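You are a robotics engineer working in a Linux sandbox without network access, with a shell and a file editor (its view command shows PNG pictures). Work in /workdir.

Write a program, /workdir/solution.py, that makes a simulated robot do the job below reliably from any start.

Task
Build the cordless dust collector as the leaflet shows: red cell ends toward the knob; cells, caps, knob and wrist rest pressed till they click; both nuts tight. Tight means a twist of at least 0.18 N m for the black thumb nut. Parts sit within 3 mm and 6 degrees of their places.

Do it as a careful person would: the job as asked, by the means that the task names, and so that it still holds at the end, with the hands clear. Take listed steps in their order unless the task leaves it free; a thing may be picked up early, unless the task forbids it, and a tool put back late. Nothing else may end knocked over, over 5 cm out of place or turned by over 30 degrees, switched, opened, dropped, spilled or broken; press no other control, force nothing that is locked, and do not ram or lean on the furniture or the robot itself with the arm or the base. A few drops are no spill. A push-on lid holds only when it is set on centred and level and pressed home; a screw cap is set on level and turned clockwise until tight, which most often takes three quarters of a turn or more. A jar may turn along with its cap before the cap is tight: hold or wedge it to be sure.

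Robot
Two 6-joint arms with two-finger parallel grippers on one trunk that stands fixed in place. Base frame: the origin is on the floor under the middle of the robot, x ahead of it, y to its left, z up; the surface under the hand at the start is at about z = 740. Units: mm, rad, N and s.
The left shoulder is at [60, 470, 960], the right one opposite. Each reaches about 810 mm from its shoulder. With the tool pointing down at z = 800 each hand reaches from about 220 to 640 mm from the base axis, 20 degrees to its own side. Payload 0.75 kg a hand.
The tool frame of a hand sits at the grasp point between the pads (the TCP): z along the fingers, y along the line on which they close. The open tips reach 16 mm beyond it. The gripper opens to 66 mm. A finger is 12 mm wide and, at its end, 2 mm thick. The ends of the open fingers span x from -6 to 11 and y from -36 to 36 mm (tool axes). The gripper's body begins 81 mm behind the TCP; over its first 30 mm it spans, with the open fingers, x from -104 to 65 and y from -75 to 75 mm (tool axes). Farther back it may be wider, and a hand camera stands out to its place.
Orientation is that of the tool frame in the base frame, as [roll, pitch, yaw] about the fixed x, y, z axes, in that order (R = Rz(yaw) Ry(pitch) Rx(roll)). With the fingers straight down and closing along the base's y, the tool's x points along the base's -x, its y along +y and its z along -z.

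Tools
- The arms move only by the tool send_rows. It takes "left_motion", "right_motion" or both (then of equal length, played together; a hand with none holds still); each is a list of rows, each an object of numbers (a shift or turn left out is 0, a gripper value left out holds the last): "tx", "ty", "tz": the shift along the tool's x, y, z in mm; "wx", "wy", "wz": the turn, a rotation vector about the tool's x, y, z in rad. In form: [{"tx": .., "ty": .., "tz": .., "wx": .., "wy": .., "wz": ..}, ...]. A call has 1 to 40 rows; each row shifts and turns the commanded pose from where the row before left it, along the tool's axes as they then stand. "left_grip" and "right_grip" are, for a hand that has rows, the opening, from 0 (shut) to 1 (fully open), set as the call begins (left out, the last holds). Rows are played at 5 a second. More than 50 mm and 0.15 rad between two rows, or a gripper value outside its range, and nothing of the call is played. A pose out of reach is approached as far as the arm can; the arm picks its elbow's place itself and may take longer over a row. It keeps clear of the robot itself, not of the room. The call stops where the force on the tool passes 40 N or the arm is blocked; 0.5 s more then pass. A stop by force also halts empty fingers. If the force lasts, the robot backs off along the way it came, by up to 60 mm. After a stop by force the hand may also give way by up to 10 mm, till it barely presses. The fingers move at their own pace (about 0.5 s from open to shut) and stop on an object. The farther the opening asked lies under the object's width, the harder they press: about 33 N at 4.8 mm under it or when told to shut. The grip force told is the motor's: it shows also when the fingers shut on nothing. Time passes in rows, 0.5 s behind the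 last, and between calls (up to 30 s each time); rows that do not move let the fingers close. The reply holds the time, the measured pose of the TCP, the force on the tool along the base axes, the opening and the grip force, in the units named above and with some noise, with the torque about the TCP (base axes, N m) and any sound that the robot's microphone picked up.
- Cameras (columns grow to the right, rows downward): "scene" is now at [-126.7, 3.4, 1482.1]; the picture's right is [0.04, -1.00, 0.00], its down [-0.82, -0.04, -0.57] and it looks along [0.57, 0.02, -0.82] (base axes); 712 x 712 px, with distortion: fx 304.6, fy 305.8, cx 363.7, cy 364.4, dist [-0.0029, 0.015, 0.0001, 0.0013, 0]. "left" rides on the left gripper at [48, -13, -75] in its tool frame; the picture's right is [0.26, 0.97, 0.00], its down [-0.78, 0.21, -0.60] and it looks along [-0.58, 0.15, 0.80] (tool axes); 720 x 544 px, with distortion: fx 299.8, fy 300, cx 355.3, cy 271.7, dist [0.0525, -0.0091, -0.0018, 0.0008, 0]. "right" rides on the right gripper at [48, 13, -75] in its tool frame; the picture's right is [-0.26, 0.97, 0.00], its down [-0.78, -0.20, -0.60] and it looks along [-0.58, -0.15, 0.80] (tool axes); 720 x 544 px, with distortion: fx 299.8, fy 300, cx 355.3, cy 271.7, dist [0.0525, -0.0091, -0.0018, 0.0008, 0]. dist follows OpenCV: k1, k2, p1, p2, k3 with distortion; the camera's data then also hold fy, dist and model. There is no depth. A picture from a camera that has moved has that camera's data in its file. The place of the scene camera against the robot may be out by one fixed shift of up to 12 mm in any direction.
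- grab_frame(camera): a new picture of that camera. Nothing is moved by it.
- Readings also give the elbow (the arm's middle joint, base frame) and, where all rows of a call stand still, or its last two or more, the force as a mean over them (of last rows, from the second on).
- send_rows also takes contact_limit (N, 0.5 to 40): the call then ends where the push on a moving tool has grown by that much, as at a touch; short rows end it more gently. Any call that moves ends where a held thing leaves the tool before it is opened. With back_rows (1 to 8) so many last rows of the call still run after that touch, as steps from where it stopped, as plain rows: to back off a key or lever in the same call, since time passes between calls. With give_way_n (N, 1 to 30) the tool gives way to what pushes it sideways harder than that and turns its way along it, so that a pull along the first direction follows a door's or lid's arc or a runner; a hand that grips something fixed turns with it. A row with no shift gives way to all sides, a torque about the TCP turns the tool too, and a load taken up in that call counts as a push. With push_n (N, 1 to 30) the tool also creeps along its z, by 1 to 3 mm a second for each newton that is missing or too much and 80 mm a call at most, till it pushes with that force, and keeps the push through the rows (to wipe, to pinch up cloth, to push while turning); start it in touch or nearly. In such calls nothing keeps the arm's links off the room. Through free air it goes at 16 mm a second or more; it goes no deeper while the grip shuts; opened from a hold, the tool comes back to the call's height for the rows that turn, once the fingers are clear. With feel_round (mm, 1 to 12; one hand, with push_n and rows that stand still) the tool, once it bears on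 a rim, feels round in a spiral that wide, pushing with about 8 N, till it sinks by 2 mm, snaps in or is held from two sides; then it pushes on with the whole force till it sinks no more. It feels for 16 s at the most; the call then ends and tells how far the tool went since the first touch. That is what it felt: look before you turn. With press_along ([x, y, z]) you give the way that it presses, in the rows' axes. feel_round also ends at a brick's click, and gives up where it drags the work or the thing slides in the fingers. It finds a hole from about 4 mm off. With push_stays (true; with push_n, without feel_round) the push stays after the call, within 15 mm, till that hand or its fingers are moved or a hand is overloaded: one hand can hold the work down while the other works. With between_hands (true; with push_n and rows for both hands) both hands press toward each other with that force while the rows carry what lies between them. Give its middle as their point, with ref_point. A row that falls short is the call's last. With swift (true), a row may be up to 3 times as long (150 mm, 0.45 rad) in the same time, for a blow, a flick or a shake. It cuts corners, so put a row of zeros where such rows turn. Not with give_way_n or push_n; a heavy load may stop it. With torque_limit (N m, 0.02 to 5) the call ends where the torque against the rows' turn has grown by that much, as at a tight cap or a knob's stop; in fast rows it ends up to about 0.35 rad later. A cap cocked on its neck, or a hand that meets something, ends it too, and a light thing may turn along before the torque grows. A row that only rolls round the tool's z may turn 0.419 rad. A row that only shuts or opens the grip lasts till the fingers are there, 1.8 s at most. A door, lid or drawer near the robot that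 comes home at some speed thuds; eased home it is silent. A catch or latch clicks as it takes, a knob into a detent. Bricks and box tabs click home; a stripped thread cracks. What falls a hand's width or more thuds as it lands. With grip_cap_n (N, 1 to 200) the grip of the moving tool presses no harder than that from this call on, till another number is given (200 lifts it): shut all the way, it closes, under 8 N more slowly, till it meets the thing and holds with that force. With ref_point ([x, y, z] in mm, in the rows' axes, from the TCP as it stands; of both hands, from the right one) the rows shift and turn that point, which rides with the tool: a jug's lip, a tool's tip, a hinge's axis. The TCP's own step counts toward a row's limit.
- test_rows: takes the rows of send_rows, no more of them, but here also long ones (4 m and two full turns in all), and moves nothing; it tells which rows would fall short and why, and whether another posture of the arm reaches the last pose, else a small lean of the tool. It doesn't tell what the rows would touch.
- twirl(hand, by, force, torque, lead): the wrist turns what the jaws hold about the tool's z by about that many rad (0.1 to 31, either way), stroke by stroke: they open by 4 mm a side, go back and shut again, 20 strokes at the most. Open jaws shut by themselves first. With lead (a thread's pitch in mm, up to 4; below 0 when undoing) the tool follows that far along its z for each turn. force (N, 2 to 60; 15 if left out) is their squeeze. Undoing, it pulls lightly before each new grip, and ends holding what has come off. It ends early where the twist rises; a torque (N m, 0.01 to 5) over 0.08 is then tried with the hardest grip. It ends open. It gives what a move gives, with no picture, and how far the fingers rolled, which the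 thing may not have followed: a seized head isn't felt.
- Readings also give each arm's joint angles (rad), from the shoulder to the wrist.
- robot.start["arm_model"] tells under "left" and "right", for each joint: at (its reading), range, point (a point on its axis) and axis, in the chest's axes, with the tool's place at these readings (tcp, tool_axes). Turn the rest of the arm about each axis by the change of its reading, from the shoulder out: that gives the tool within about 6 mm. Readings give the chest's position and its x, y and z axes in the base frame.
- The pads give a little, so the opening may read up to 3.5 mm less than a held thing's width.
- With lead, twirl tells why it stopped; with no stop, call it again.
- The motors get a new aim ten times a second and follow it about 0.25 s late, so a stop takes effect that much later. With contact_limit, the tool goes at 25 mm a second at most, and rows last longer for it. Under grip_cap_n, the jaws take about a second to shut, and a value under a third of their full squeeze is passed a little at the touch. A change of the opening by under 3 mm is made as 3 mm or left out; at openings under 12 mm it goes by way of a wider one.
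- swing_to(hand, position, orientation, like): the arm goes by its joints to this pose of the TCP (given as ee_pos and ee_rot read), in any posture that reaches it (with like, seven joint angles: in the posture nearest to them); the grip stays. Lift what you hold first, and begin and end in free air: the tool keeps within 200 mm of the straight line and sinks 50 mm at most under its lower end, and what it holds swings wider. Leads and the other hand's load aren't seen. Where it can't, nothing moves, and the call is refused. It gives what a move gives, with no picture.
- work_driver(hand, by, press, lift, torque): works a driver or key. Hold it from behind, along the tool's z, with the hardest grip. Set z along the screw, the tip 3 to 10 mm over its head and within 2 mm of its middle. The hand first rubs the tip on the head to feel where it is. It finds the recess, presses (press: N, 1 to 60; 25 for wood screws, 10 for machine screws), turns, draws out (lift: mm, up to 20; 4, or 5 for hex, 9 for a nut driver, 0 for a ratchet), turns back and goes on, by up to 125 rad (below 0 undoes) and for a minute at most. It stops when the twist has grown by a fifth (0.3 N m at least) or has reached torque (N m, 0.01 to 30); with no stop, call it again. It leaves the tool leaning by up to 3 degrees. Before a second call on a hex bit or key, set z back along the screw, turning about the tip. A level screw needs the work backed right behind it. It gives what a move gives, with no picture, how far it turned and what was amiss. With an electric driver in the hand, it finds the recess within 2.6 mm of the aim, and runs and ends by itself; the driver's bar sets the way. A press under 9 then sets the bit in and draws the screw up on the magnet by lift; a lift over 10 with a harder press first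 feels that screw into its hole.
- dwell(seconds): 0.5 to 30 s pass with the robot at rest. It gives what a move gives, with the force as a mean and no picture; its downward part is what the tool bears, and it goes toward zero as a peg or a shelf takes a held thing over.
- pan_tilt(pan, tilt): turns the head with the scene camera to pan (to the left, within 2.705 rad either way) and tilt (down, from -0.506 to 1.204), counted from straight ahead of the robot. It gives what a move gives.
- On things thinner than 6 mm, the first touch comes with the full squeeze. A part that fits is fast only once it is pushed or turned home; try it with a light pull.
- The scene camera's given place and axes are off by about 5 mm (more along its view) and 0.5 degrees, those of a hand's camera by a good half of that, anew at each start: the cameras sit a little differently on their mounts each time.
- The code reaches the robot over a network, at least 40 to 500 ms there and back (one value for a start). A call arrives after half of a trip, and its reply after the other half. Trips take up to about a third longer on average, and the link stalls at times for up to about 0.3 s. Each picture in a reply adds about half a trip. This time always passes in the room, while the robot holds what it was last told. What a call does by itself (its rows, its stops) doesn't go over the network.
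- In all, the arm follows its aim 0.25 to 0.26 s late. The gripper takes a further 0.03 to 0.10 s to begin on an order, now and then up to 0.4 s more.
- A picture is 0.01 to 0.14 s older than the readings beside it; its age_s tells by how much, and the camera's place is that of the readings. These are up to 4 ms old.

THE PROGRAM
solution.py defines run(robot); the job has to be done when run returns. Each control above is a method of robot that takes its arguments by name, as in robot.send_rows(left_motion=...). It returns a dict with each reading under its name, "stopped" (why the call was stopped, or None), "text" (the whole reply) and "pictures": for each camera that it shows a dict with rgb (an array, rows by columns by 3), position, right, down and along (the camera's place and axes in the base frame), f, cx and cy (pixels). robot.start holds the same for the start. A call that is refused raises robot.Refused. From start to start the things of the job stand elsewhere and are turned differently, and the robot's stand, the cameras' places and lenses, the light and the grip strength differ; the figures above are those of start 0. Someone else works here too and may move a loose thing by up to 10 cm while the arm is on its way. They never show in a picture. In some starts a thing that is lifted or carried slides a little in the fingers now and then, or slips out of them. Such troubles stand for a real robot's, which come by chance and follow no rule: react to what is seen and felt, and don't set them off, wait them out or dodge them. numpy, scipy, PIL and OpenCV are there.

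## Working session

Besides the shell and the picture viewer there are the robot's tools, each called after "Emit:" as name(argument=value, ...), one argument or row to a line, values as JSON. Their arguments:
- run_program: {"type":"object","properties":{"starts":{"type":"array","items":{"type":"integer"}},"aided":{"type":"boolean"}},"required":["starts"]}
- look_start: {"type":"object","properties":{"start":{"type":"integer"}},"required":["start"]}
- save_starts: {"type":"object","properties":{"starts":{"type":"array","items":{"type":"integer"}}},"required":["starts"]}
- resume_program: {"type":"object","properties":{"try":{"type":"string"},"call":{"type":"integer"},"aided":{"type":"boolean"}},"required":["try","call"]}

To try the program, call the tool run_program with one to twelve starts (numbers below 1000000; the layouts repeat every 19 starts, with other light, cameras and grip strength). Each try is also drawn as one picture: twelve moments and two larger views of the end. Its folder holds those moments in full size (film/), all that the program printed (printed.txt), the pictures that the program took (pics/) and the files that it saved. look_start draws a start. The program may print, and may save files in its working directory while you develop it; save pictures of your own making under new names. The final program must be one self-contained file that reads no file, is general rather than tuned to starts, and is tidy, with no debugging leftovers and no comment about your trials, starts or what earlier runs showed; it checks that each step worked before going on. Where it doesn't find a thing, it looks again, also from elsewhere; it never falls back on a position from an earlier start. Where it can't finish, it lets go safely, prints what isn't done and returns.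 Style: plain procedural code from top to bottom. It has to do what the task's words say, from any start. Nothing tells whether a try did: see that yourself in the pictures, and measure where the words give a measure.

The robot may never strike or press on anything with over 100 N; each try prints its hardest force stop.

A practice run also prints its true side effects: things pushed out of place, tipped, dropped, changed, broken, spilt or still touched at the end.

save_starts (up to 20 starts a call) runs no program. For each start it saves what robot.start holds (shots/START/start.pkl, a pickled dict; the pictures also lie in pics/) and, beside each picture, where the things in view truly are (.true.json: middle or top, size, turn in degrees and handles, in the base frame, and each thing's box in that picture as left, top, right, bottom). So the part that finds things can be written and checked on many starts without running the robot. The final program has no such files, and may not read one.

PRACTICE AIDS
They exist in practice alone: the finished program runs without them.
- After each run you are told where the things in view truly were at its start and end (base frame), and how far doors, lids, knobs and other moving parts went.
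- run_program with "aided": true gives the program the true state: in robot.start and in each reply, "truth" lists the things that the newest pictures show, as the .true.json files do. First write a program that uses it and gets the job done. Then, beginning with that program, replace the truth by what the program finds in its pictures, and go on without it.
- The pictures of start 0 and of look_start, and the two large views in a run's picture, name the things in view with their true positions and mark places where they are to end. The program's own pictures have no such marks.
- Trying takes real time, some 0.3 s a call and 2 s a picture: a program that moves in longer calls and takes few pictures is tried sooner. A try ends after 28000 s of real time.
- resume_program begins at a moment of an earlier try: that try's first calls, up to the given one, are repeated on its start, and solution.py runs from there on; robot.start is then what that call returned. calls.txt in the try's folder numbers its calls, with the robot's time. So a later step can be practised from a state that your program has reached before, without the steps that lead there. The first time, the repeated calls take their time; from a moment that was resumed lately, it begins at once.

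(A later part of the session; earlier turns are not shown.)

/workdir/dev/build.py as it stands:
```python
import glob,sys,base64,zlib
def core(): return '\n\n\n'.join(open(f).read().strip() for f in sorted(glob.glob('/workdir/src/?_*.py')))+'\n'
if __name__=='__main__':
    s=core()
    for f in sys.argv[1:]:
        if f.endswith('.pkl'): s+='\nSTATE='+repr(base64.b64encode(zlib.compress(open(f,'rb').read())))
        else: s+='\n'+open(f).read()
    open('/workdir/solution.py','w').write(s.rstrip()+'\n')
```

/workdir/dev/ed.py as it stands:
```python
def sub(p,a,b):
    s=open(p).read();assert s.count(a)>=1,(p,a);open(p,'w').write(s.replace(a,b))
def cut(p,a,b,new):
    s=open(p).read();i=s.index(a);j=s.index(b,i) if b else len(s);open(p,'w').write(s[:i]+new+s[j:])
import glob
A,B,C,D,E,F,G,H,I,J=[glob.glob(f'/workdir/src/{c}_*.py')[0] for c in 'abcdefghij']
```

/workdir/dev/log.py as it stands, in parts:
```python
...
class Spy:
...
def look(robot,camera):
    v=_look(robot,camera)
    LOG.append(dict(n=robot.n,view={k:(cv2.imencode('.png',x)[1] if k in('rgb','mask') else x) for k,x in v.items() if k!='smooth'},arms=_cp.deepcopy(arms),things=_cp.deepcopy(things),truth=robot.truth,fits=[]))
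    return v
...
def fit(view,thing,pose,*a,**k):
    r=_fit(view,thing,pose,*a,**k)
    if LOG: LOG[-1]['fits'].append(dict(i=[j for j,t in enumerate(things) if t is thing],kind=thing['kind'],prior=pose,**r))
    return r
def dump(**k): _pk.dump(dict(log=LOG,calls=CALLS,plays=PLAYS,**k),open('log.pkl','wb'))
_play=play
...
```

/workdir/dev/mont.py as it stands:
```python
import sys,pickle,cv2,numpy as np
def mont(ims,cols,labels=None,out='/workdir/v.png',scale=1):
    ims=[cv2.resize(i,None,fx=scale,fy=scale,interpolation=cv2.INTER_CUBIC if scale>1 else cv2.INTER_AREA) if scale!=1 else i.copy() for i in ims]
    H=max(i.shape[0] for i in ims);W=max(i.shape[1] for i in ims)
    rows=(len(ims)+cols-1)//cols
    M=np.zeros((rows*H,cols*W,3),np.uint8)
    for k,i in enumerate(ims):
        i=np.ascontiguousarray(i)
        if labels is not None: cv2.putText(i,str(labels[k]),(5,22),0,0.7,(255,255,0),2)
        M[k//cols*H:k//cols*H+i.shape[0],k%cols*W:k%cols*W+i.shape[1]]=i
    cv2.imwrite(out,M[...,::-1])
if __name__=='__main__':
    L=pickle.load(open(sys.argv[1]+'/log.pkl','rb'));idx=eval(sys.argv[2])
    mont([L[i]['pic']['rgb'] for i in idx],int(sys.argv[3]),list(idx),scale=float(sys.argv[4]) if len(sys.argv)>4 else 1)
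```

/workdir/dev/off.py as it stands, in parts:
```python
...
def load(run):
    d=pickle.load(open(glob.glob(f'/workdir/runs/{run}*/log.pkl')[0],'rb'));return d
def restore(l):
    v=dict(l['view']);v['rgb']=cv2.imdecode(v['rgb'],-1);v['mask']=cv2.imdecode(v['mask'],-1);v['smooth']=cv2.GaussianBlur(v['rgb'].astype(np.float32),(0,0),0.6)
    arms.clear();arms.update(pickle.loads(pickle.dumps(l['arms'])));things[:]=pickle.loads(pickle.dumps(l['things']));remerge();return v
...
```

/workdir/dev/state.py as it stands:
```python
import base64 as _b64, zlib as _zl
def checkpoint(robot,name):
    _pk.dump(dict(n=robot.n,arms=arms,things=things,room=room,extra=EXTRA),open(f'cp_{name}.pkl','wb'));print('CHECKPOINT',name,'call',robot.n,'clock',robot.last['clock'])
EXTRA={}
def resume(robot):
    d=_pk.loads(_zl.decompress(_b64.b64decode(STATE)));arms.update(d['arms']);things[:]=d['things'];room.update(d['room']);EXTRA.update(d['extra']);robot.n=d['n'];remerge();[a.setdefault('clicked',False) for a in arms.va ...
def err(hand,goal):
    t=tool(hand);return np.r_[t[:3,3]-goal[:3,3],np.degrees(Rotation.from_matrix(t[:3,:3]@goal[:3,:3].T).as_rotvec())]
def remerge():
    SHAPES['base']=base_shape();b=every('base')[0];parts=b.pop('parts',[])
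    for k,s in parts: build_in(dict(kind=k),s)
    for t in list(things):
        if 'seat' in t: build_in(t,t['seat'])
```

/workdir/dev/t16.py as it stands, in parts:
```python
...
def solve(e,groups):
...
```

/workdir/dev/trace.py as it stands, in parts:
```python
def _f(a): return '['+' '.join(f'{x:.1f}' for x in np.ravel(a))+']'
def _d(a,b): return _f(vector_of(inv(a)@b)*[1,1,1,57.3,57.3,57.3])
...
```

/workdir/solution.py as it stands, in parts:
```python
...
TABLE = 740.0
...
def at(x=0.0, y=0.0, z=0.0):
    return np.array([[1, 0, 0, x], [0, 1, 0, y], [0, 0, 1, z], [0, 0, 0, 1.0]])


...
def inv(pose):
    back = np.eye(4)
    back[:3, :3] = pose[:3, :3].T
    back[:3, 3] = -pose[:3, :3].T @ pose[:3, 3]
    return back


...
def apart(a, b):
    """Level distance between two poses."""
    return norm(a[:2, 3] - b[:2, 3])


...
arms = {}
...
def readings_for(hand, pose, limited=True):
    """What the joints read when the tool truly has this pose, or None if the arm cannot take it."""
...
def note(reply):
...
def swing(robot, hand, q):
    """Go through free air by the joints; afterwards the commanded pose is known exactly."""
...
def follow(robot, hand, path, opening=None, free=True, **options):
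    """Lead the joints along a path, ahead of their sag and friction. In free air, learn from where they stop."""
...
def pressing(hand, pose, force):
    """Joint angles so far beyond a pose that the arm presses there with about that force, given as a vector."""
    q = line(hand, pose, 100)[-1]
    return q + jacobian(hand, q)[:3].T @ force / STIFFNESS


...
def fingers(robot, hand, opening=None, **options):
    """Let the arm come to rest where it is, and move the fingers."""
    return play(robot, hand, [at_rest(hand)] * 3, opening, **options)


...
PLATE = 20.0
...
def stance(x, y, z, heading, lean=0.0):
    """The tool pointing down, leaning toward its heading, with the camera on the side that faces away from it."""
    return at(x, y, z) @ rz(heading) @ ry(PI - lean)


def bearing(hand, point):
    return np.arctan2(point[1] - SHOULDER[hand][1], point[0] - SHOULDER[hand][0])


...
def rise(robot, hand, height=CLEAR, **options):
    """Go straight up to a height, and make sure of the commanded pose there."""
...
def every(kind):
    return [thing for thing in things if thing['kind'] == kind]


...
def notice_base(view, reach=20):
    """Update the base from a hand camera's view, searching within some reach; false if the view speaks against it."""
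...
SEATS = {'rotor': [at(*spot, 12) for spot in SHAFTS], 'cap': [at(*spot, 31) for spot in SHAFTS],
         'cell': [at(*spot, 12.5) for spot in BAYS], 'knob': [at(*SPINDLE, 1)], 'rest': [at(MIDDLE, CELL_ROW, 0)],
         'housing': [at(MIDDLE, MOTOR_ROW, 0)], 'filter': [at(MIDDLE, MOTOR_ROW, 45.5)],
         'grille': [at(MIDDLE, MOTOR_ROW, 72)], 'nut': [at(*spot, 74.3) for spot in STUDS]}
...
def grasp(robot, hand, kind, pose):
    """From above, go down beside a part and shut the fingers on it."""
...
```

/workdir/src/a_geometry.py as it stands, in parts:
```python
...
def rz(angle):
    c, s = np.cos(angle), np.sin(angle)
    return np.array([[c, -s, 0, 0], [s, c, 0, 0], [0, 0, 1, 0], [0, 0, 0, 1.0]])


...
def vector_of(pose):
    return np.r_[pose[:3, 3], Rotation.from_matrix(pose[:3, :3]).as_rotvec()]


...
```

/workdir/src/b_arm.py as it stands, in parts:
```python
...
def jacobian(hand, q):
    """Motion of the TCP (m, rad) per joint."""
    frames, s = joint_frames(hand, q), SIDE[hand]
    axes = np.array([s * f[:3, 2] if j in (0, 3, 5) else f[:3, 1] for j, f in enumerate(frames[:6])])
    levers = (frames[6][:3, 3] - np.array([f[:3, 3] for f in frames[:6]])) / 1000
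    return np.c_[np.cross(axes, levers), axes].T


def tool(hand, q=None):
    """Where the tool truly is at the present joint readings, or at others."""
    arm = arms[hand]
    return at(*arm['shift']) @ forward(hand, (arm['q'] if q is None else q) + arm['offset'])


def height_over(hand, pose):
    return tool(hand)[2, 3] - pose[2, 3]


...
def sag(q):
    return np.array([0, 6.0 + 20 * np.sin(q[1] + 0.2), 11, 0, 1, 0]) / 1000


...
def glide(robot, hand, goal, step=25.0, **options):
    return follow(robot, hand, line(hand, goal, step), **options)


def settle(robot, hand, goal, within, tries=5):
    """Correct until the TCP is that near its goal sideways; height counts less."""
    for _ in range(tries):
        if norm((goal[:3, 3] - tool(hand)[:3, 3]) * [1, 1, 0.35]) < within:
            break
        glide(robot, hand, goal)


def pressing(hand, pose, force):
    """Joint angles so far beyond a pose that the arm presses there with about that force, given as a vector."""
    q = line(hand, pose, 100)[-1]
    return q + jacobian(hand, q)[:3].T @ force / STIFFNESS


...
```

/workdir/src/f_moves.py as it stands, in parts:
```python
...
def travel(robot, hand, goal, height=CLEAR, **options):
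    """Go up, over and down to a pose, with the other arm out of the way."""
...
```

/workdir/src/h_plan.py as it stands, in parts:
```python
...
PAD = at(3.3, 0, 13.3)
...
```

Emit:
resume_program(
  try="027_start0",
  call=528,
)

```text
start 0: the program ran to its end; ended at 988 s after 115 calls; force stops 0; side effects: none; picture: runs/029_start0/film.png
truly, at the start (base frame, mm): collector base middle [431.0, 62.0, 793.0], turned -88.0 degrees; fan rotor middle [539.0, -160.0, 753.0], turned -90.0 degrees; fan rotor middle [538.0, -248.0, 753.0], turned -90.0 degrees; fan rotor middle [538.0, -336.0, 753.0], turned -90.0 degrees; fan housing middle [543.0, 372.0, 780.0], turned -88.0 degrees; pleated filter middle [431.0, 368.0, 764.0], turned -88.0 degrees; collector grille middle [323.0, 365.0, 760.0], turned -88.0 degrees; rotor cap middle [464.0, -140.0, 751.0], turned -90.0 degrees; rotor cap middle [464.0, -183.0, 751.0], turned -90.0 degrees; rotor cap middle [464.0, -226.0, 751.0], turned -90.0 degrees; battery cell middle [392.0, -160.0, 757.0], turned -90.0 degrees; battery cell middle [392.0, -248.0, 757.0], turned -90.0 degrees; battery cell middle [459.0, -413.0, 749.0], turned 8.0 degrees; black thumb nut middle [366.0, -366.0, 751.0], turned -24.0 degrees; black thumb nut middle [463.0, -313.0, 751.0], turned -90.0 degrees; wrist rest middle [303.0, -247.0, 767.0], turned -90.0 degrees
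truly, at the end (base frame, mm): collector base middle [347.0, 55.0, 793.0], turned -81.0 degrees; fan housing middle [383.0, 78.0, 796.0], turned -81.0 degrees; pleated filter middle [382.0, 77.0, 818.0], turned -81.0 degrees; collector grille middle [384.0, 79.0, 840.0], turned -81.0 degrees; black thumb nut middle [364.0, -366.0, 751.0], turned -24.0 degrees; black thumb nut middle [401.0, -33.0, 842.0], turned -63.0 degrees; wrist rest middle [290.0, 64.0, 783.0], turned -81.0 degrees; speed knob middle [313.0, -78.0, 771.0], turned -83.0 degrees; blue collector part tray middle [420.0, -248.0, 749.0], turned -90.0 degrees; dust collector leaflet middle [771.0, 28.0, 873.0], turned -89.0 degrees; beige collector part tray middle [431.0, 368.0, 746.0], turned -88.0 degrees
  push 5 536 [-0.1 -0.4 11.5] -> [-0.0 -0.5 11.4] F [4.3 5.7 11.5]
  TEXT 537 the right : [-2.8, -2.9, -6.5] | row 3 (right hand): sank
CHECKPOINT nuton call 543 clock 748.5
NUT 545 0.82 40 [0.1 0.3 6.9 0.2 0.1 -0.0] base [-0.1 0.3 -1.0 0.3 0.4 -0.3]
   549 1.8 [13.0 -4.0 14.0] [-2.4 -3.6 4.0] [-0.1 -1.8 6.6] None
   550 3.6 [-22.0 23.0 15.0] [4.6 6.1 8.8] [-1.5 -0.6 6.2] None
   551 5.4 [0.0 25.0 13.0] [5.7 6.2 4.6] [-0.3 0.0 5.9] None
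NUT 557 0.78 38 [0.0 0.2 6.0 0.2 0.1 0.0] base [0.1 -0.3 -0.7 0.2 0.4 -0.4]
   561 1.79 [-18.0 13.0 15.0] [5.7 9.0 6.7] [0.0 -1.0 7.1] None
   562 3.59 [-1.0 -5.0 12.0] [2.2 3.2 6.4] [-0.9 -0.4 7.0] None
   563 5.4 [-13.0 25.0 12.0] [8.0 9.5 6.7] [-0.4 0.1 6.7] None
NUT 569 0.74 37 [0.1 0.0 4.8 0.3 0.0 -0.0] base [0.3 -0.3 -0.9 0.3 0.4 -0.7]
   574 1.8 [2.0 11.0 14.0] [-1.0 -0.1 3.2] [-0.4 -1.2 4.8] None
   575 3.6 [9.0 22.0 10.0] [0.6 0.4 2.8] [-1.2 -0.4 4.7] None
   576 5.4 [0.0 20.0 16.0] [-1.7 -2.2 1.7] [-0.2 0.1 4.4] None
NUT 582 0.83 40 [0.0 0.3 4.4 0.2 0.0 -0.0] base [0.3 -0.1 -1.0 0.3 0.3 -0.7]
   586 1.79 [18.0 -16.0 12.0] [-8.0 -9.7 3.0] [-0.3 -1.7 5.5] None
   587 3.59 [15.0 -6.0 14.0] [-6.2 -6.5 3.2] [-1.7 -0.7 5.0] None
   588 5.39 [-15.0 27.0 15.0] [8.4 9.6 5.5] [-0.3 0.3 5.0] None
NUT 594 0.76 38 [-0.0 0.2 3.4 0.2 0.1 -0.0] base [0.7 -0.9 -0.7 0.2 0.4 -0.8]
   600 1.8 [-10.0 -18.0 9.0] [-2.1 -2.3 4.0] [0.1 -1.6 2.7] None
   601 3.6 [4.0 23.0 13.0] [-0.8 0.8 4.4] [-1.6 -0.5 2.5] None
   602 5.39 [-7.0 5.0 11.0] [1.0 3.1 3.0] [-0.1 0.7 2.1] None
NUT 608 0.78 39 [-0.1 0.4 3.0 0.1 0.1 0.0] base [0.8 -1.0 -0.6 0.2 0.3 -0.8]
   614 1.8 [-9.0 5.0 16.0] [1.0 4.5 4.1] [-0.2 -1.1 2.0] None
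   615 3.6 [-2.0 16.0 11.0] [1.4 2.1 4.1] [-0.7 -0.6 1.7] None
   616 5.4 [5.0 11.0 13.0] [2.4 1.9 2.9] [-0.6 -0.1 1.5] None
NUT 622 0.69 34 [0.0 0.4 1.8 0.0 -0.1 0.0] base [0.6 -0.6 -0.9 0.3 0.4 -0.8]
   631 1.78 [8.0 10.0 16.0] [1.2 2.9 0.9] [-1.7 -0.1 -1.8] None
   632 3.59 [44.0 0.0 15.0] [0.2 -0.7 0.1] [-0.0 -1.7 -2.1] None
   633 5.38 [6.0 -4.0 20.0] [5.2 4.9 6.0] [-1.6 -2.9 -2.3] None
NUT 639 0.82 41 [0.1 0.3 0.9 -0.0 0.1 -0.0] base [1.5 -1.7 -0.8 0.2 0.2 -1.1]
TROUBLE 643 the fingers did not get down beside the nut
```

```bash
cd /workdir/dev; cat > t34.py <<'E'
from off import *
np.set_printoptions(precision=1,linewidth=200)
d=load(sys.argv[1]);lo,hi=map(int,sys.argv[2:4]);restore([l for l in d['log'] if l['n']<=hi][-1])
for p in d['plays']:
    if lo<=p['n']<=hi:
        a=p['aims'][-1];q0,q=p['q0'],p['q'];h=p['hand']
        print(p['n'],len(p['aims']),'at',tool(h,q)[:3,3],'aim',tool(h,a+sag(q))[:3,3],'left',(a+sag(q)-q)*1e3,'trim',p['trim']*1e3,'F',p['force'])
E
python3 t34.py 029 620 643
```

```text
621 42 at [402.2 -33.1 875.7] aim [406.9 -31.4 870.1] left [ -5.   31.  -39.2   0.6  14.1  -9.8] trim [ -5.8  22.2 -25.2  -1.1   2.1  -0.1] F [4.3 5.3 0.9]
623 1 at [400.4 -33.8 868.4] aim [404.3 -32.6 856.2] left [ -3.4  39.8 -33.8  -2.1   7.1  -3.2] trim [ -5.8  22.2 -25.2  -1.1   2.1  -2. ] F [-6.9 -8.3  0.5]
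624 1 at [401.3 -34.9 868.9] aim [406.6 -31.5 861. ] left [ -1.8  41.2 -50.9  -5.2  15.3  13.3] trim [ -5.8  24.  -30.   -4.1   7.4   1.2] F [-7.5 -9.1 -1.9]
625 1 at [401.3 -34.6 871.3] aim [404.  -30.4 860.2] left [  0.   39.7 -37.1   2.5   2.8   5. ] trim [ -4.3  25.5 -30.   -2.4   9.9   2.7] F [-10.2 -11.6  -0.4]
626 1 at [402.8 -32.1 869.2] aim [404.6 -28.2 869. ] left [  1.3  16.2 -29.7   1.4   9.   -8.9] trim [ -2.8  25.2 -29.7  -1.8   3.4   0.2] F [ 7.7  8.5 -1.3]
627 3 at [401.6 -33.8 857.2] aim [402.5 -32.3 841.3] left [  1.4  49.4 -39.5  -2.8  16.6  -5.4] trim [ -1.3  25.2 -29.7  -1.8   9.   -1.4] F [1.3 0.5 2.5]
628 1 at [400.7 -36.9 854.3] aim [402.4 -31.5 843.1] left [  2.8  47.  -51.2   2.   15.2   6.4] trim [ -1.3  30.  -30.   -1.8  15.8  -1.4] F [ -9.7 -12.4   0.3]
629 1 at [400.6 -34.8 853.6] aim [402.  -28.6 843. ] left [  2.3  44.3 -48.    7.2   9.7  -0.8] trim [  0.2  30.  -30.   -1.8  13.2   0.1] F [ -8.7 -12.6  -0.5]
630 3 at [399.9 -33.8 853.5] aim [401.8 -33.2 845.9] left [ -1.4  28.  -27.1  -2.   12.6  -4.8] trim [ -0.3  29.7 -30.    1.2  13.4  -4.3] F [ 9.9 12.   1.1]
631 18 at [400.1 -32.4 853.3] aim [401.6 -34.2 839.5] left [ -3.5  39.  -26.8  -1.2  16.    9.8] trim [ -0.3  29.7 -30.    1.2  13.4  -4.3] F [1.2 2.9 0.9]
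632 18 at [401.8 -34.  853. ] aim [401.6 -34.2 839.3] left [  0.1  39.4 -27.6   0.4  15.9   7.4] trim [ -0.3  29.7 -30.    1.2  13.4  -4.3] F [ 0.2 -0.7  0.1]
633 18 at [400.3 -35.3 852.8] aim [401.6 -34.2 839. ] left [  0.2  40.2 -28.9  -2.1   7.5  13.2] trim [ -0.3  29.7 -30.    1.2  13.4  -4.3] F [5.2 4.9 6. ]
634 3 at [400.1 -35.4 852.9] aim [401.5 -33.7 845.1] left [ -0.2  30.4 -31.    0.3  13.3  -5.9] trim [ -0.3  29.7 -30.    1.2  13.4  -4.3] F [1.1 1.6 0.1]
635 3 at [399.7 -36.4 852. ] aim [401.3 -33.8 845.2] left [ -0.7  28.6 -30.9   4.   10.1  -5.4] trim [ -0.3  29.7 -30.    1.2  13.4  -4.3] F [6.8 8.9 0.4]
636 1 at [397.9 -39.1 868.8] aim [402.5 -32.8 872.7] left [  0.   15.3 -42.3   1.4   7.1  -4.1] trim [ -0.3  29.7 -30.    1.2  13.4  -4.3] F [ 0.3 -0.7 -4. ]
638 42 at [401.7 -31.9 873.6] aim [404.5 -28.9 867.5] left [ -0.1  28.1 -32.3  -1.2   6.9 -12.5] trim [ -0.3  29.8 -30.    1.2   7.3  -4.3] F [1.1 1.5 0. ]
640 1 at [401.3 -34.4 868.8] aim [403.5 -31.3 868.7] left [  0.   10.5 -19.    0.9   0.2  -9.5] trim [ -0.3  29.8 -30.    1.2   7.3  -5.3] F [ 6.4  8.3 -1.6]
641 3 at [399.6 -33.5 853.9] aim [399.6 -32.1 838.9] left [  0.7  38.3 -21.4   2.1   2.   -1.7] trim [ -0.3  26.9 -27.9   3.4   5.3  -3.9] F [-0.1  0.   2.5]
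642 1 at [400.6 -34.8 854.1] aim [405.  -28.3 860.8] left [  1.7   9.1 -40.   -1.3   8.5 -12.3] trim [ -0.3  24.9 -28.5   0.2   5.6  -3.9] F [-0.5 -0.3 -4.2]
643 1 at [401.6 -31.7 860.3] aim [403.  -27.1 861.3] left [  1.8  18.4 -38.2   3.8  18.2 -13.2] trim [ -0.3  24.2 -28.5   1.7   5.6  -5.4] F [ 9.8 13.  -1.2]
```

```bash
cd /workdir/dev; python3 t34.py 029 541 570 | cut -c1-150 | awk 'NR%1==0' | sed 's/ aim \[[^]]*\]//'; python3 - <<'E'
from off import *
d=load('029')
for c in d['calls']:
    if c['n'] in (549,): print(c['reply']['text'][-300:])
E
```

```text
541 3 at [403.4 -30.1 861.7] left [ 1.6 -1.4  2.7  0.3 -2.6  0. ] trim [ 1.9 -1.8  4.5  1.3 -3.9 -0. ] F [-2.8 -3.7  0.3]
542 2 at [404.1 -30.7 902.7] left [  2.4 -25.6   1.7   4.2  -3.2   1.7] trim [ 1.9 -1.8  4.5  1.3 -3.9 -0. ] F [-0.2 -0.7 -4.7
544 21 at [404.4 -30.9 876.6] left [  1.4  13.7 -10.7   0.1   7.3  -9.7] trim [0. 0. 0. 0. 0. 0.] F [ -8.4 -10.2   0.1]
546 1 at [404.1 -31.5 877.4] left [ 2.4 -9.3 -2.5  2.8  6.3 -6. ] trim [ 0.  -0.6 -1.9  0.   2.1 -1.9] F [11.3 13.2 -0.6]
547 3 at [403.7 -31.1 862.2] left [ 1.9 17.7  1.5  1.1  3.5  3.4] trim [ 0.   3.  -6.7  0.   6.9 -0.5] F [1.  1.6 3.4]
548 3 at [403.5 -31.6 862.6] left [ 0.1  2.4 -3.8  0.6  1.7 -0.7] trim [ 0.   3.  -6.3  0.   7.1 -0.5] F [-3.7 -3.8 -0.1]
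549 18 at [403.3 -32.9 861.7] left [ 0.3 13.7  5.8 -0.2 -4.3  7.1] trim [ 0.   3.  -6.3  0.   7.1 -0.5] F [-2.4 -3.6  4. ]
550 18 at [401.9 -31.7 861.3] left [-2.2 11.2 10.  -2.6 -8.1  5.3] trim [ 0.   3.  -6.3  0.   7.1 -0.5] F [4.6 6.1 8.8]
551 18 at [403.  -31.1 861. ] left [-0.9 12.9  6.7 -3.2  1.3  9.3] trim [ 0.   3.  -6.3  0.   7.1 -0.5] F [5.7 6.2 4.6]
552 3 at [402.8 -31.1 861.1] left [-0.6 -1.1  1.9  0.5 -2.2 -2.4] trim [ 0.   3.  -6.3  0.   7.1 -0.5] F [2.5 2.4 0.2]
553 3 at [402.3 -31.3 862.4] left [-0.1  1.7  0.6 -0.9 -3.3 -0.8] trim [ 0.   3.  -6.3  0.   7.1 -0.5] F [ 0.1 -0.5 -0.9]
554 1 at [402.5 -31.4 880.8] left [ -0.4 -16.3  -3.7   2.6   1.   -0.9] trim [ 0.   3.  -6.3  0.   7.1 -0.5] F [-0.4  0.  -5.1
556 42 at [402.  -31.7 876.1] left [ -1.3  -8.2   2.3   0.4  -3.5 -10.7] trim [ 0.   0.2 -0.2  0.   1.2 -0.5] F [ 5.2  7.4 -2.
558 1 at [402.9 -31.3 877. ] left [ -4.  -16.6  16.    3.  -11.3  -6. ] trim [ 0.   0.2 -0.2  0.   1.2 -2.7] F [ 8.7 12.2 -1.5
559 3 at [402.4 -31.5 863. ] left [-3.  22.7  1.4  3.8  1.1  2.1] trim [-1.5 -1.1  5.   0.  -4.1 -0.8] F [2.2 1.4 2.8]
560 3 at [402.8 -31.9 862.8] left [-0.5  4.5 -2.5 -0.   2.  -1.9] trim [-1.5  4.4 -1.6  0.   1.3 -2.9] F [3.5 4.3 0. ]
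561 18 at [402.8 -32.5 862.2] left [-2.1 21.2  3.4  0.  -0.6  6.1] trim [-1.5  4.4 -1.6  0.   1.3 -2.9] F [5.7 9.  6.7]
562 18 at [401.9 -31.9 862.1] left [-3.4 20.9  4.6 -1.7 -2.4  7.5] trim [-1.5  4.4 -1.6  0.   1.3 -2.9] F [2.2 3.2 6.4]
563 18 at [402.4 -31.4 861.8] left [-3.  18.5  9.  -2.3 -3.4  1.4] trim [-1.5  4.4 -1.6  0.   1.3 -2.9] F [8.  9.5 6.7]
564 3 at [401.6 -31.9 861.9] left [-2.   4.5 -1.4 -0.  -3.4 -3.6] trim [-1.5  4.4 -1.6  0.   1.3 -2.9] F [-8.1 -8.2 -0.2]
565 3 at [401.2 -31.8 862. ] left [-1.9  4.9 -2.2 -0.9  1.  -3.1] trim [-1.5  4.4 -1.6  0.   1.3 -2.9] F [ 1.7  2.2 -1. ]
566 1 at [400.7 -32.5 880.2] left [ -0.6 -14.6  -0.1  -1.9  -8.4  -2.6] trim [-1.5  4.4 -1.6  0.   1.3 -2.9] F [-0.7  0.  -3.8
568 42 at [401.4 -31.8 876.5] left [ -2.9   2.3  -3.1  -0.8  -4.1 -10.1] trim [-1.5  1.7  3.8  0.  -6.8 -2.9] F [ 5.4  7.4 -1.
570 1 at [402.8 -31.4 876.2] left [ -5.2 -11.   13.7  -0.7 -11.2  -8.1] trim [-1.5  1.7  3.8  0.  -6.8 -3.3] F [10.3 13.9 -0.2
oint angles: [0.894, 0.834, 0.0, 0.923, 0.035, 1.389, -0.923]
right_elbow: [224.0, -266.0, 1117.8]
right joints allow a turn about the tool's z of: [3.84, -2.094]
chest position: [-0.0, -0.1, 960.0]
chest axes: [[1.0, 0.0, 0.0001], [0.0, 1.0, 0.0], [-0.0001, 0.0, 1.0]]
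head pan, tilt: [0.044, 0.969]
```

```bash
cd /workdir/dev; cat > mkcp.py <<'E'
from off import *
# mkcp.py RUN call  -> /workdir/dev/cp.pkl from the look at that call
d=load(sys.argv[1]);l=[l for l in d['log'] if l['n']==int(sys.argv[2])][0]
r=d.get('room') or pickle.load(open('/workdir/runs/027_start0/cp_overnut.pkl','rb'))['room']
pickle.dump(dict(n=l['n'],arms=l['arms'],things=l['things'],room=r,extra={}),open('/workdir/dev/cp.pkl','wb'))
E
sed -i "s/dict(log=LOG,calls=CALLS,plays=PLAYS,/dict(log=LOG,calls=CALLS,plays=PLAYS,room=room,/" log.py
python3 - <<'E'
import pickle
d=pickle.load(open('/workdir/runs/029_start0/log.pkl','rb'))
l=[l for l in d['log'] if l['n']==639][0]
r=pickle.load(open('/workdir/runs/027_start0/cp_overnut.pkl','rb'))['room']
pickle.dump(dict(n=l['n'],arms=l['arms'],things=l['things'],room=r,extra={}),open('/workdir/dev/cp.pkl','wb'))
E
cat > x13.py <<'E'
def tq(r,h): return _f(np.array(r[h+'_ft_torque'])*100)
def run(robot):
    robot=Spy(robot)
    try:
        resume(robot)
        hand='right';seat=SEATS['nut'][1];base=every('base')[0];arm=arms[hand];h=.9
        nut=min(every('nut'),key=lambda t:apart(t['pose'],base['pose']@seat))
        for i in range(2):
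            stud=base['pose']@seat
            def pose(a,z): return stance(*stud[:2,3],TABLE+PLATE+seat[2,3]+z+3.5+17.3,a)
            a0=bearing(hand,stud[:3,3])+2.7
            swing(robot,hand,readings_for(hand,pose(a0,h+20)))
            v=look(robot,hand);notice_base(v);nut['pose']=base['pose']@seat@at(z=h)
            f=fit(v,nut,nut['pose'],[.5,.5,3,.01,.01,.01]);h=(inv(base['pose']@seat)@f['pose'])[2,3];stud=base['pose']@seat
            if i==0: B0=base['pose']
            print('NUT',robot.n,round(f['share'],2),f['count'],_d(stud,f['pose']),'base',_d(B0,base['pose']))
            grasp(robot,hand,'nut',pose(a0,h));q6=arm['q'][5];high=0
            for part in range(18):
                r=follow(robot,hand,[pressing(hand,pose(a0-a,h-a/6.28),[0,0,-6]) for a in np.arange(1,7)*.05+.3*part],free=False,torque_limit=.25)
                t=r[hand+'_ft_torque'][2];print(f"{arm['q'][5]-q6:.2f}:{t:.2f}",end=' ')
                high+=t>.26
                if r['stopped'] or high>1: break
            print();h=h-abs(arm['q'][5]-q6)/6.28
            if r['stopped'] or high>1:
                r=note(robot.dwell(seconds=1));print('dwell',tq(r,hand));high=9
            fingers(robot,hand);fingers(robot,hand,44);rise(robot,hand,tool(hand)[2,3]+18)
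            if high==9: break
        v=look(robot,hand);notice_base(v);f=fit(v,nut,base['pose']@seat@at(z=h),[.5,.5,3,.01,.01,.01]);print('END',_d(base['pose']@seat,f['pose']),_d(B0,base['pose']))
    except Trouble as e: print('TROUBLE',robot.n,e)
    finally: dump()
E
cd ..;python3 dev/build.py dev/log.py dev/state.py dev/trace.py dev/cp.pkl dev/x13.py; sed -i 's/^_wrap(.notice_base.*//' solution.py
```

```text
(no output)
```

Emit:
resume_program(
  try="029_start0",
  call=639,
)

```text
start 0: the program ran to its end; ended at 990 s after 7 calls; force stops 0; side effects: none; picture: runs/030_start0/film.png
truly, at the start (base frame, mm): collector base middle [431.0, 62.0, 793.0], turned -88.0 degrees; fan rotor middle [539.0, -160.0, 753.0], turned -90.0 degrees; fan rotor middle [538.0, -248.0, 753.0], turned -90.0 degrees; fan rotor middle [538.0, -336.0, 753.0], turned -90.0 degrees; fan housing middle [543.0, 372.0, 780.0], turned -88.0 degrees; pleated filter middle [431.0, 368.0, 764.0], turned -88.0 degrees; collector grille middle [323.0, 365.0, 760.0], turned -88.0 degrees; rotor cap middle [464.0, -140.0, 751.0], turned -90.0 degrees; rotor cap middle [464.0, -183.0, 751.0], turned -90.0 degrees; rotor cap middle [464.0, -226.0, 751.0], turned -90.0 degrees; battery cell middle [392.0, -160.0, 757.0], turned -90.0 degrees; battery cell middle [392.0, -248.0, 757.0], turned -90.0 degrees; battery cell middle [459.0, -413.0, 749.0], turned 8.0 degrees; black thumb nut middle [366.0, -366.0, 751.0], turned -24.0 degrees; black thumb nut middle [463.0, -313.0, 751.0], turned -90.0 degrees; wrist rest middle [303.0, -247.0, 767.0], turned -90.0 degrees
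truly, at the end (base frame, mm): collector base middle [347.0, 55.0, 793.0], turned -81.0 degrees; fan housing middle [383.0, 78.0, 796.0], turned -81.0 degrees; pleated filter middle [382.0, 77.0, 818.0], turned -81.0 degrees; collector grille middle [384.0, 79.0, 840.0], turned -81.0 degrees; black thumb nut middle [364.0, -366.0, 751.0], turned -24.0 degrees; black thumb nut middle [401.0, -33.0, 842.0], turned -63.0 degrees; wrist rest middle [290.0, 64.0, 783.0], turned -81.0 degrees; speed knob middle [313.0, -78.0, 771.0], turned -83.0 degrees; blue collector part tray middle [420.0, -248.0, 749.0], turned -90.0 degrees; dust collector leaflet middle [771.0, 28.0, 873.0], turned -89.0 degrees; beige collector part tray middle [431.0, 368.0, 746.0], turned -88.0 degrees
NUT 641 0.8 39 [-0.0 0.4 0.9 -0.1 0.1 0.0] base [0.0 0.0 0.0 0.0 0.0 0.0]
TROUBLE 646 the fingers did not get down beside the nut
```

```bash
cd /workdir/dev; python3 t34.py 030 640 646; python3 t34.py 029 541 548 | head -4
```

```text
642 1 at [402.1 -31.8 871. ] aim [400.3 -32.9 876.3] left [  1.2 -19.2  17.9   0.2  -4.3   8.9] trim [0. 0. 0. 0. 0. 0.] F [10.5 12.5 -0.6]
643 1 at [400.8 -34.5 869.7] aim [399.  -34.  876.1] left [  3.8 -13.8   4.3  -2.    4.4   3.1] trim [ 0.  -2.8  6.2  0.  -0.3  1.4] F [ 8.5 11.  -1.5]
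644 3 at [401.4 -32.7 856.8] aim [397.7 -34.7 845.9] left [  1.7  13.7  11.3   3.9  -3.3 -11.4] trim [ 0.  -0.6  0.6  1.2 -0.3 -1.4] F [1.6 2.1 3. ]
645 1 at [400.  -34.6 854.3] aim [397.7 -34.6 855.9] left [ 3.1 -4.7  3.6  0.5  4.9 -4. ] trim [ 0.  -0.8  2.5  1.2  0.2 -3.5] F [ 8.7  9.5 -0.3]
646 1 at [401.8 -33.2 858.7] aim [400.1 -31.5 856.3] left [ 3.9  5.1 -1.4  1.3 -2.1  2.5] trim [ 0.  -0.8 -1.3  1.2  0.2  0.1] F [-7.2 -9.6 -0.8]
541 3 at [403.4 -30.1 861.7] aim [402.6 -29.6 861.7] left [ 1.6 -1.4  2.7  0.3 -2.6  0. ] trim [ 1.9 -1.8  4.5  1.3 -3.9 -0. ] F [-2.8 -3.7  0.3]
542 2 at [404.1 -30.7 902.7] aim [403.3 -28.2 916.5] left [  2.4 -25.6   1.7   4.2  -3.2   1.7] trim [ 1.9 -1.8  4.5  1.3 -3.9 -0. ] F [-0.2 -0.7 -4.7]
544 21 at [404.4 -30.9 876.6] aim [403.7 -30.4 872.1] left [  1.4  13.7 -10.7   0.1   7.3  -9.7] trim [0. 0. 0. 0. 0. 0.] F [ -8.4 -10.2   0.1]
546 1 at [404.1 -31.5 877.4] aim [402.6 -30.3 883.3] left [ 2.4 -9.3 -2.5  2.8  6.3 -6. ] trim [ 0.  -0.6 -1.9  0.   2.1 -1.9] F [11.3 13.2 -0.6]
```

```bash
cd /workdir/dev; python3 - <<'E'
from ed import *
cut(B,'def pressing','def pressing','''def fine_way(hand, goal):
    """Joint readings that bring the pads, or the held part, to their goal by the shoulder's lift and the wrist alone."""
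    arm = arms[hand]
    point, q, used = PAD if arm['holding'] is None else arm['hold'], arm['q'].copy(), [1, 3, 4, 5]

    def miss(q):
        pose = tool(hand, q)
        return np.r_[((pose - goal) @ point)[:3, 3], 100 * vector_of(pose @ inv(goal))[5]]

    for _ in range(3):
        slopes = np.array([(miss(q + 1e-4 * np.eye(6)[j]) - miss(q)) / 1e-4 for j in used]).T
        q[used] -= np.linalg.solve(slopes, miss(q))
    return q


def land(robot, hand, goal, within, beyond=0.0):
    """From a little above, come down on a pose exactly.

    The big joints jerk on short ways, so the wrist takes aim first, and then only the shoulder moves.
    """
    arm = arms[hand]
    for _ in range(4):
        step = (fine_way(hand, goal) - arm['q']) * [0, 0, 0, 1, 1, 1]
        step[abs(step) < within / np.array([1, 1, 1, 200, 200, 100])] = 0
        if not step.any():
            break
        follow(robot, hand, [arm['q'] + step])
    step = (fine_way(hand, at(z=-beyond) @ goal) - arm['q']) * [0, 1, 0, 0, 0, 0]
    follow(robot, hand, [arm['q'] + step * share for share in (1 / 3, 2 / 3, 1)], free=False)


''')
E
cat > x14.py <<'E'
def run(robot):
    robot=Spy(robot)
    try:
        resume(robot);rng=np.random.default_rng(0)
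        for hand,x,y,lean in (('right',400,-30,0),('right',420,-250,0),('right',450,60,.45),('left',350,150,0),('left',430,0,.3),('left',500,330,0)):
            for rep in range(2):
                out=[]
                for new in (0,1):
                    goal=stance(x+rng.normal()*3,y+rng.normal()*3,870,bearing(hand,[x,y]),lean)@rz(0 if lean else rng.uniform(-2,2))
                    travel(robot,hand,at(*rng.normal(size=2)*2,14)@goal);n=robot.n
                    if new:
                        q=readings_for(hand,goal);J=jacobian(hand,q);hov=tool(hand,q+np.array([0,5/J[2,1]/1000,0,0,0,0]))
                        glide(robot,hand,hov,5);e0=err(hand,hov);land(robot,hand,goal,.35)
                        q=arms[hand]['q'].copy();dz=height_over(hand,goal);q[1]-=dz/J[2,1]/1000;e=((tool(hand,q)-goal)@PAD)[:2,3]
                        out.append(f'new {_f(e0[:3])} -> {_f(e)} dz {dz:.1f} rot {_f(err(hand,goal)[3:])} n{robot.n-n}')
                    else:
                        glide(robot,hand,at(z=4)@goal,5);settle(robot,hand,at(z=3)@goal,.6,3);glide(robot,hand,at(z=-2)@goal,2.5,free=False)
                        out.append(f'old {_f(err(hand,at(z=-2)@goal)[:3])} n{robot.n-n}')
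                    arms[hand]['synced']=False
                print(hand[0],x,y,*out)
    except Trouble as e: print('TROUBLE',robot.n,e)
    finally: dump()
E
cd ..;python3 dev/build.py dev/log.py dev/state.py dev/trace.py runs/010_start0/cp_ready.pkl dev/x14.py
```

```text
(no output)
```

Emit:
resume_program(
  try="010_start0",
  call=26,
)

```text
start 0: the program ran to its end; ended at 288 s after 181 calls; force stops 0; side effects: none; picture: runs/031_start0/film.png
truly, at the start (base frame, mm): collector base middle [431.0, 62.0, 793.0], turned -88.0 degrees; fan rotor middle [539.0, -160.0, 753.0], turned -90.0 degrees; fan rotor middle [538.0, -248.0, 753.0], turned -90.0 degrees; fan rotor middle [538.0, -336.0, 753.0], turned -90.0 degrees; fan housing middle [543.0, 372.0, 780.0], turned -88.0 degrees; pleated filter middle [431.0, 368.0, 764.0], turned -88.0 degrees; collector grille middle [323.0, 365.0, 760.0], turned -88.0 degrees; rotor cap middle [464.0, -140.0, 751.0], turned -90.0 degrees; rotor cap middle [464.0, -183.0, 751.0], turned -90.0 degrees; rotor cap middle [464.0, -226.0, 751.0], turned -90.0 degrees; battery cell middle [392.0, -160.0, 757.0], turned -90.0 degrees; battery cell middle [392.0, -248.0, 757.0], turned -90.0 degrees; battery cell middle [459.0, -413.0, 749.0], turned 8.0 degrees; black thumb nut middle [366.0, -366.0, 751.0], turned -24.0 degrees; black thumb nut middle [463.0, -313.0, 751.0], turned -90.0 degrees; wrist rest middle [303.0, -247.0, 767.0], turned -90.0 degrees
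truly, at the end (base frame, mm): collector base middle [431.0, 62.0, 793.0], turned -88.0 degrees; fan rotor middle [539.0, -160.0, 753.0], turned -90.0 degrees; fan rotor middle [538.0, -248.0, 753.0], turned -90.0 degrees; fan rotor middle [538.0, -336.0, 753.0], turned -90.0 degrees; fan housing middle [543.0, 372.0, 780.0], turned -88.0 degrees; pleated filter middle [431.0, 368.0, 764.0], turned -88.0 degrees; collector grille middle [323.0, 365.0, 760.0], turned -88.0 degrees; rotor cap middle [464.0, -140.0, 751.0], turned -90.0 degrees; rotor cap middle [464.0, -183.0, 751.0], turned -90.0 degrees; rotor cap middle [464.0, -226.0, 751.0], turned -90.0 degrees; battery cell middle [392.0, -160.0, 757.0], turned -90.0 degrees; battery cell middle [392.0, -248.0, 757.0], turned -90.0 degrees; battery cell middle [459.0, -413.0, 749.0], turned 8.0 degrees; black thumb nut middle [366.0, -366.0, 751.0], turned -24.0 degrees; black thumb nut middle [463.0, -313.0, 751.0], turned -90.0 degrees; wrist rest middle [303.0, -247.0, 767.0], turned -90.0 degrees
r 400 -30 old [1.1 1.5 2.4] n5 new [1.6 -0.5 0.6] -> [-0.5 -0.8] dz -0.9 rot [-0.2 0.6 0.1] n6
r 400 -30 old [0.1 -0.4 0.1] n5 new [-1.1 0.0 -0.4] -> [-0.8 -1.0] dz -0.7 rot [-0.3 -0.2 0.1] n6
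r 420 -250 old [-0.6 0.9 -0.2] n3 new [0.3 1.1 0.2] -> [0.3 -0.1] dz 0.4 rot [-0.3 -0.1 -0.0] n6
r 420 -250 old [0.3 -0.4 -0.6] n2 new [-0.1 0.9 -0.1] -> [0.8 -0.0] dz -0.7 rot [-0.2 -0.0 -0.4] n6
r 450 60 old [0.5 0.8 0.9] n5 new [-2.0 1.1 -1.5] -> [1.6 0.8] dz 2.3 rot [-0.1 -0.9 0.0] n6
r 450 60 old [-1.0 -0.3 -4.4] n4 new [0.7 0.5 1.5] -> [-0.5 -1.5] dz -3.6 rot [-0.6 0.5 -0.2] n3
l 350 150 old [0.3 -0.2 0.0] n3 new [1.6 -0.3 0.5] -> [-0.3 0.4] dz 0.5 rot [0.2 0.1 -0.1] n5
l 350 150 old [1.6 -1.1 0.4] n5 new [1.8 0.3 0.3] -> [1.0 -0.6] dz -0.0 rot [-0.2 0.1 -0.1] n6
l 430 0 old [-1.9 0.2 -1.3] n5 new [1.2 -0.3 0.2] -> [1.3 -0.3] dz 2.0 rot [-0.0 -0.4 -0.1] n6
l 430 0 old [0.6 -0.0 2.1] n4 new [-0.1 -1.2 2.0] -> [-0.8 0.3] dz -1.8 rot [0.7 0.4 -0.0] n3
l 500 330 old [-0.1 -0.0 0.2] n3 new [0.7 0.5 0.1] -> [-0.5 -0.6] dz -0.4 rot [-0.3 0.5 -0.1] n5
l 500 330 old [-1.4 -0.1 -1.2] n5 new [1.0 1.4 0.1] -> [0.6 -0.3] dz 1.0 rot [-0.5 -0.4 0.2] n3
```

```bash
cd /workdir/dev; cat > t35.py <<'E'
from off import *
np.set_printoptions(precision=1,linewidth=200,floatmode='fixed')
d=load(sys.argv[1]);lo,hi=map(int,sys.argv[2:4]);prev=None
for p in d['plays']:
    a=p['aims'][-1];q0,q=p['q0'],p['q']
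    if lo<=p['n']<=hi:
        print(p['n'],len(p['aims']),'daim',(a-prev)*1e3,'moved',(q-q0)*1e3,'left',(a+sag(q)-q)*1e3)
    prev=a
E
python3 t35.py 031 35 41; echo; python3 t35.py 031 50 56; echo;  python3 t35.py 031 92 98
```

```text
35 23 daim [   5.6   39.8   20.0   -1.3  -11.4 2752.1] moved [   0.8   13.6    1.6   -1.6   -1.8 2748.7] left [ 2.2 13.2 14.0  3.6 -4.6  6.4]
36 3 daim [  3.8  14.7   4.8   4.0 -26.0   7.3] moved [  0.1  17.7  -1.0   3.8 -20.4   8.0] left [  5.9  10.4  19.9   3.8 -10.2   5.7]
37 1 daim [ -4.4 -13.3 -10.9   7.5  12.2 -17.5] moved [-0.0 -0.9  1.3  9.3  7.4 -1.0] left [  1.5  -2.0   7.7   2.0  -5.4 -10.8]
38 1 daim [ -0.0  -0.9   1.3  -9.1 -12.0  -2.3] moved [ 0.1 -0.9  0.2 -7.3 -4.1 -9.1] left [  1.4  -2.0   8.8   0.3 -13.3  -4.0]
39 1 daim [ 0.1 -0.9  0.2 11.0 -1.6 16.3] moved [  0.0  -0.6  -3.0   9.8 -10.7  10.7] left [ 1.5 -2.3 12.0  1.4 -4.2  1.6]
40 1 daim [  0.0  -0.6  -3.0 -10.9  15.3 -16.1] moved [-0.2  0.7 -0.2 -5.7 13.1 -8.2] left [ 1.7 -3.6  9.2 -3.9 -2.0 -6.3]
41 3 daim [-0.2 28.1 -0.2  3.6 -2.9  5.3] moved [ 0.1 12.3  4.0  0.3 -1.4  0.6] left [ 1.4 12.3  4.9 -0.6 -3.6 -1.6]

50 1 daim [ -0.9 -45.7 -58.0  -5.3  68.3   9.5] moved [  0.2 -18.7 -32.6  -1.6  54.2  -0.6] left [  1.2 -19.2  -7.3   2.2   5.5  -1.5]
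52 11 daim [   -1.7    43.3    10.8     0.8   -18.9 -1265.7] moved [    0.2    11.8    -5.1     2.3   -13.9 -1258.9] left [-0.8 11.6 12.5  2.4  0.7 -8.6]
53 2 daim [ -4.0 -39.5  49.6   4.0 -44.3  -7.6] moved [ -0.7 -11.3  52.3   3.5 -40.2  -9.9] left [ -4.1 -16.7   9.8   2.9  -3.4  -6.4]
54 1 daim [  4.1  14.7  -7.2 -11.8  -2.0   6.4] moved [ 0.6  0.8 -0.0 -9.7 -8.0  0.0] left [-0.6 -2.9  2.6  0.8  2.7  0.0]
55 1 daim [ 0.6  0.8 -0.0  9.8 10.7  0.0] moved [-0.0 -2.1  8.0  7.4  9.9  1.0] left [ 0.0  0.0 -5.4  3.2  3.5 -0.9]
56 1 daim [ -0.0  -2.1   8.0 -10.0 -18.5   1.0] moved [-0.4  0.8 -1.8 -2.0 -8.8 -0.3] left [ 0.4 -2.8  4.4 -4.8 -6.2  0.4]

92 1 daim [-0.4  3.4  4.1  2.5 -2.9 -1.2] moved [ 0.8 -1.1 10.4  1.3 -6.5  1.7] left [  2.5 -10.7  -1.9   6.4   4.2 -11.5]
93 1 daim [ -2.4  16.4 -17.9   1.4   9.6  -2.3] moved [-0.4 -0.5  0.5  5.0  2.0 -4.8] left [  0.5   6.2 -20.3   2.8  11.8  -9.0]
94 1 daim [ 1.2  7.9 -1.5 -9.6  0.8 13.6] moved [-0.1  0.5 -5.5 -3.9  6.3 -1.3] left [  1.9  13.6 -16.3  -2.9   6.3   6.0]
95 2 daim [ -0.3   6.3  24.0   7.3 -23.6   1.5] moved [  0.1   5.0   6.1   3.4 -19.5   3.6] left [ 1.5 14.9  1.7  1.0  2.2  3.9]
96 1 daim [ -1.1 -44.3 -60.2  -0.2  63.1  -5.7] moved [  0.6 -10.8 -47.3  -1.7  63.1   1.9] left [ -0.2 -18.7 -11.2   2.5   2.2  -3.8]
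98 2 daim [-12.2  51.5   0.5   3.5  -6.6 -14.0] moved [ -8.8  21.5 -19.9   1.7   3.4 -17.5] left [-3.3 12.6  8.6  2.0 -4.3  1.4]
```

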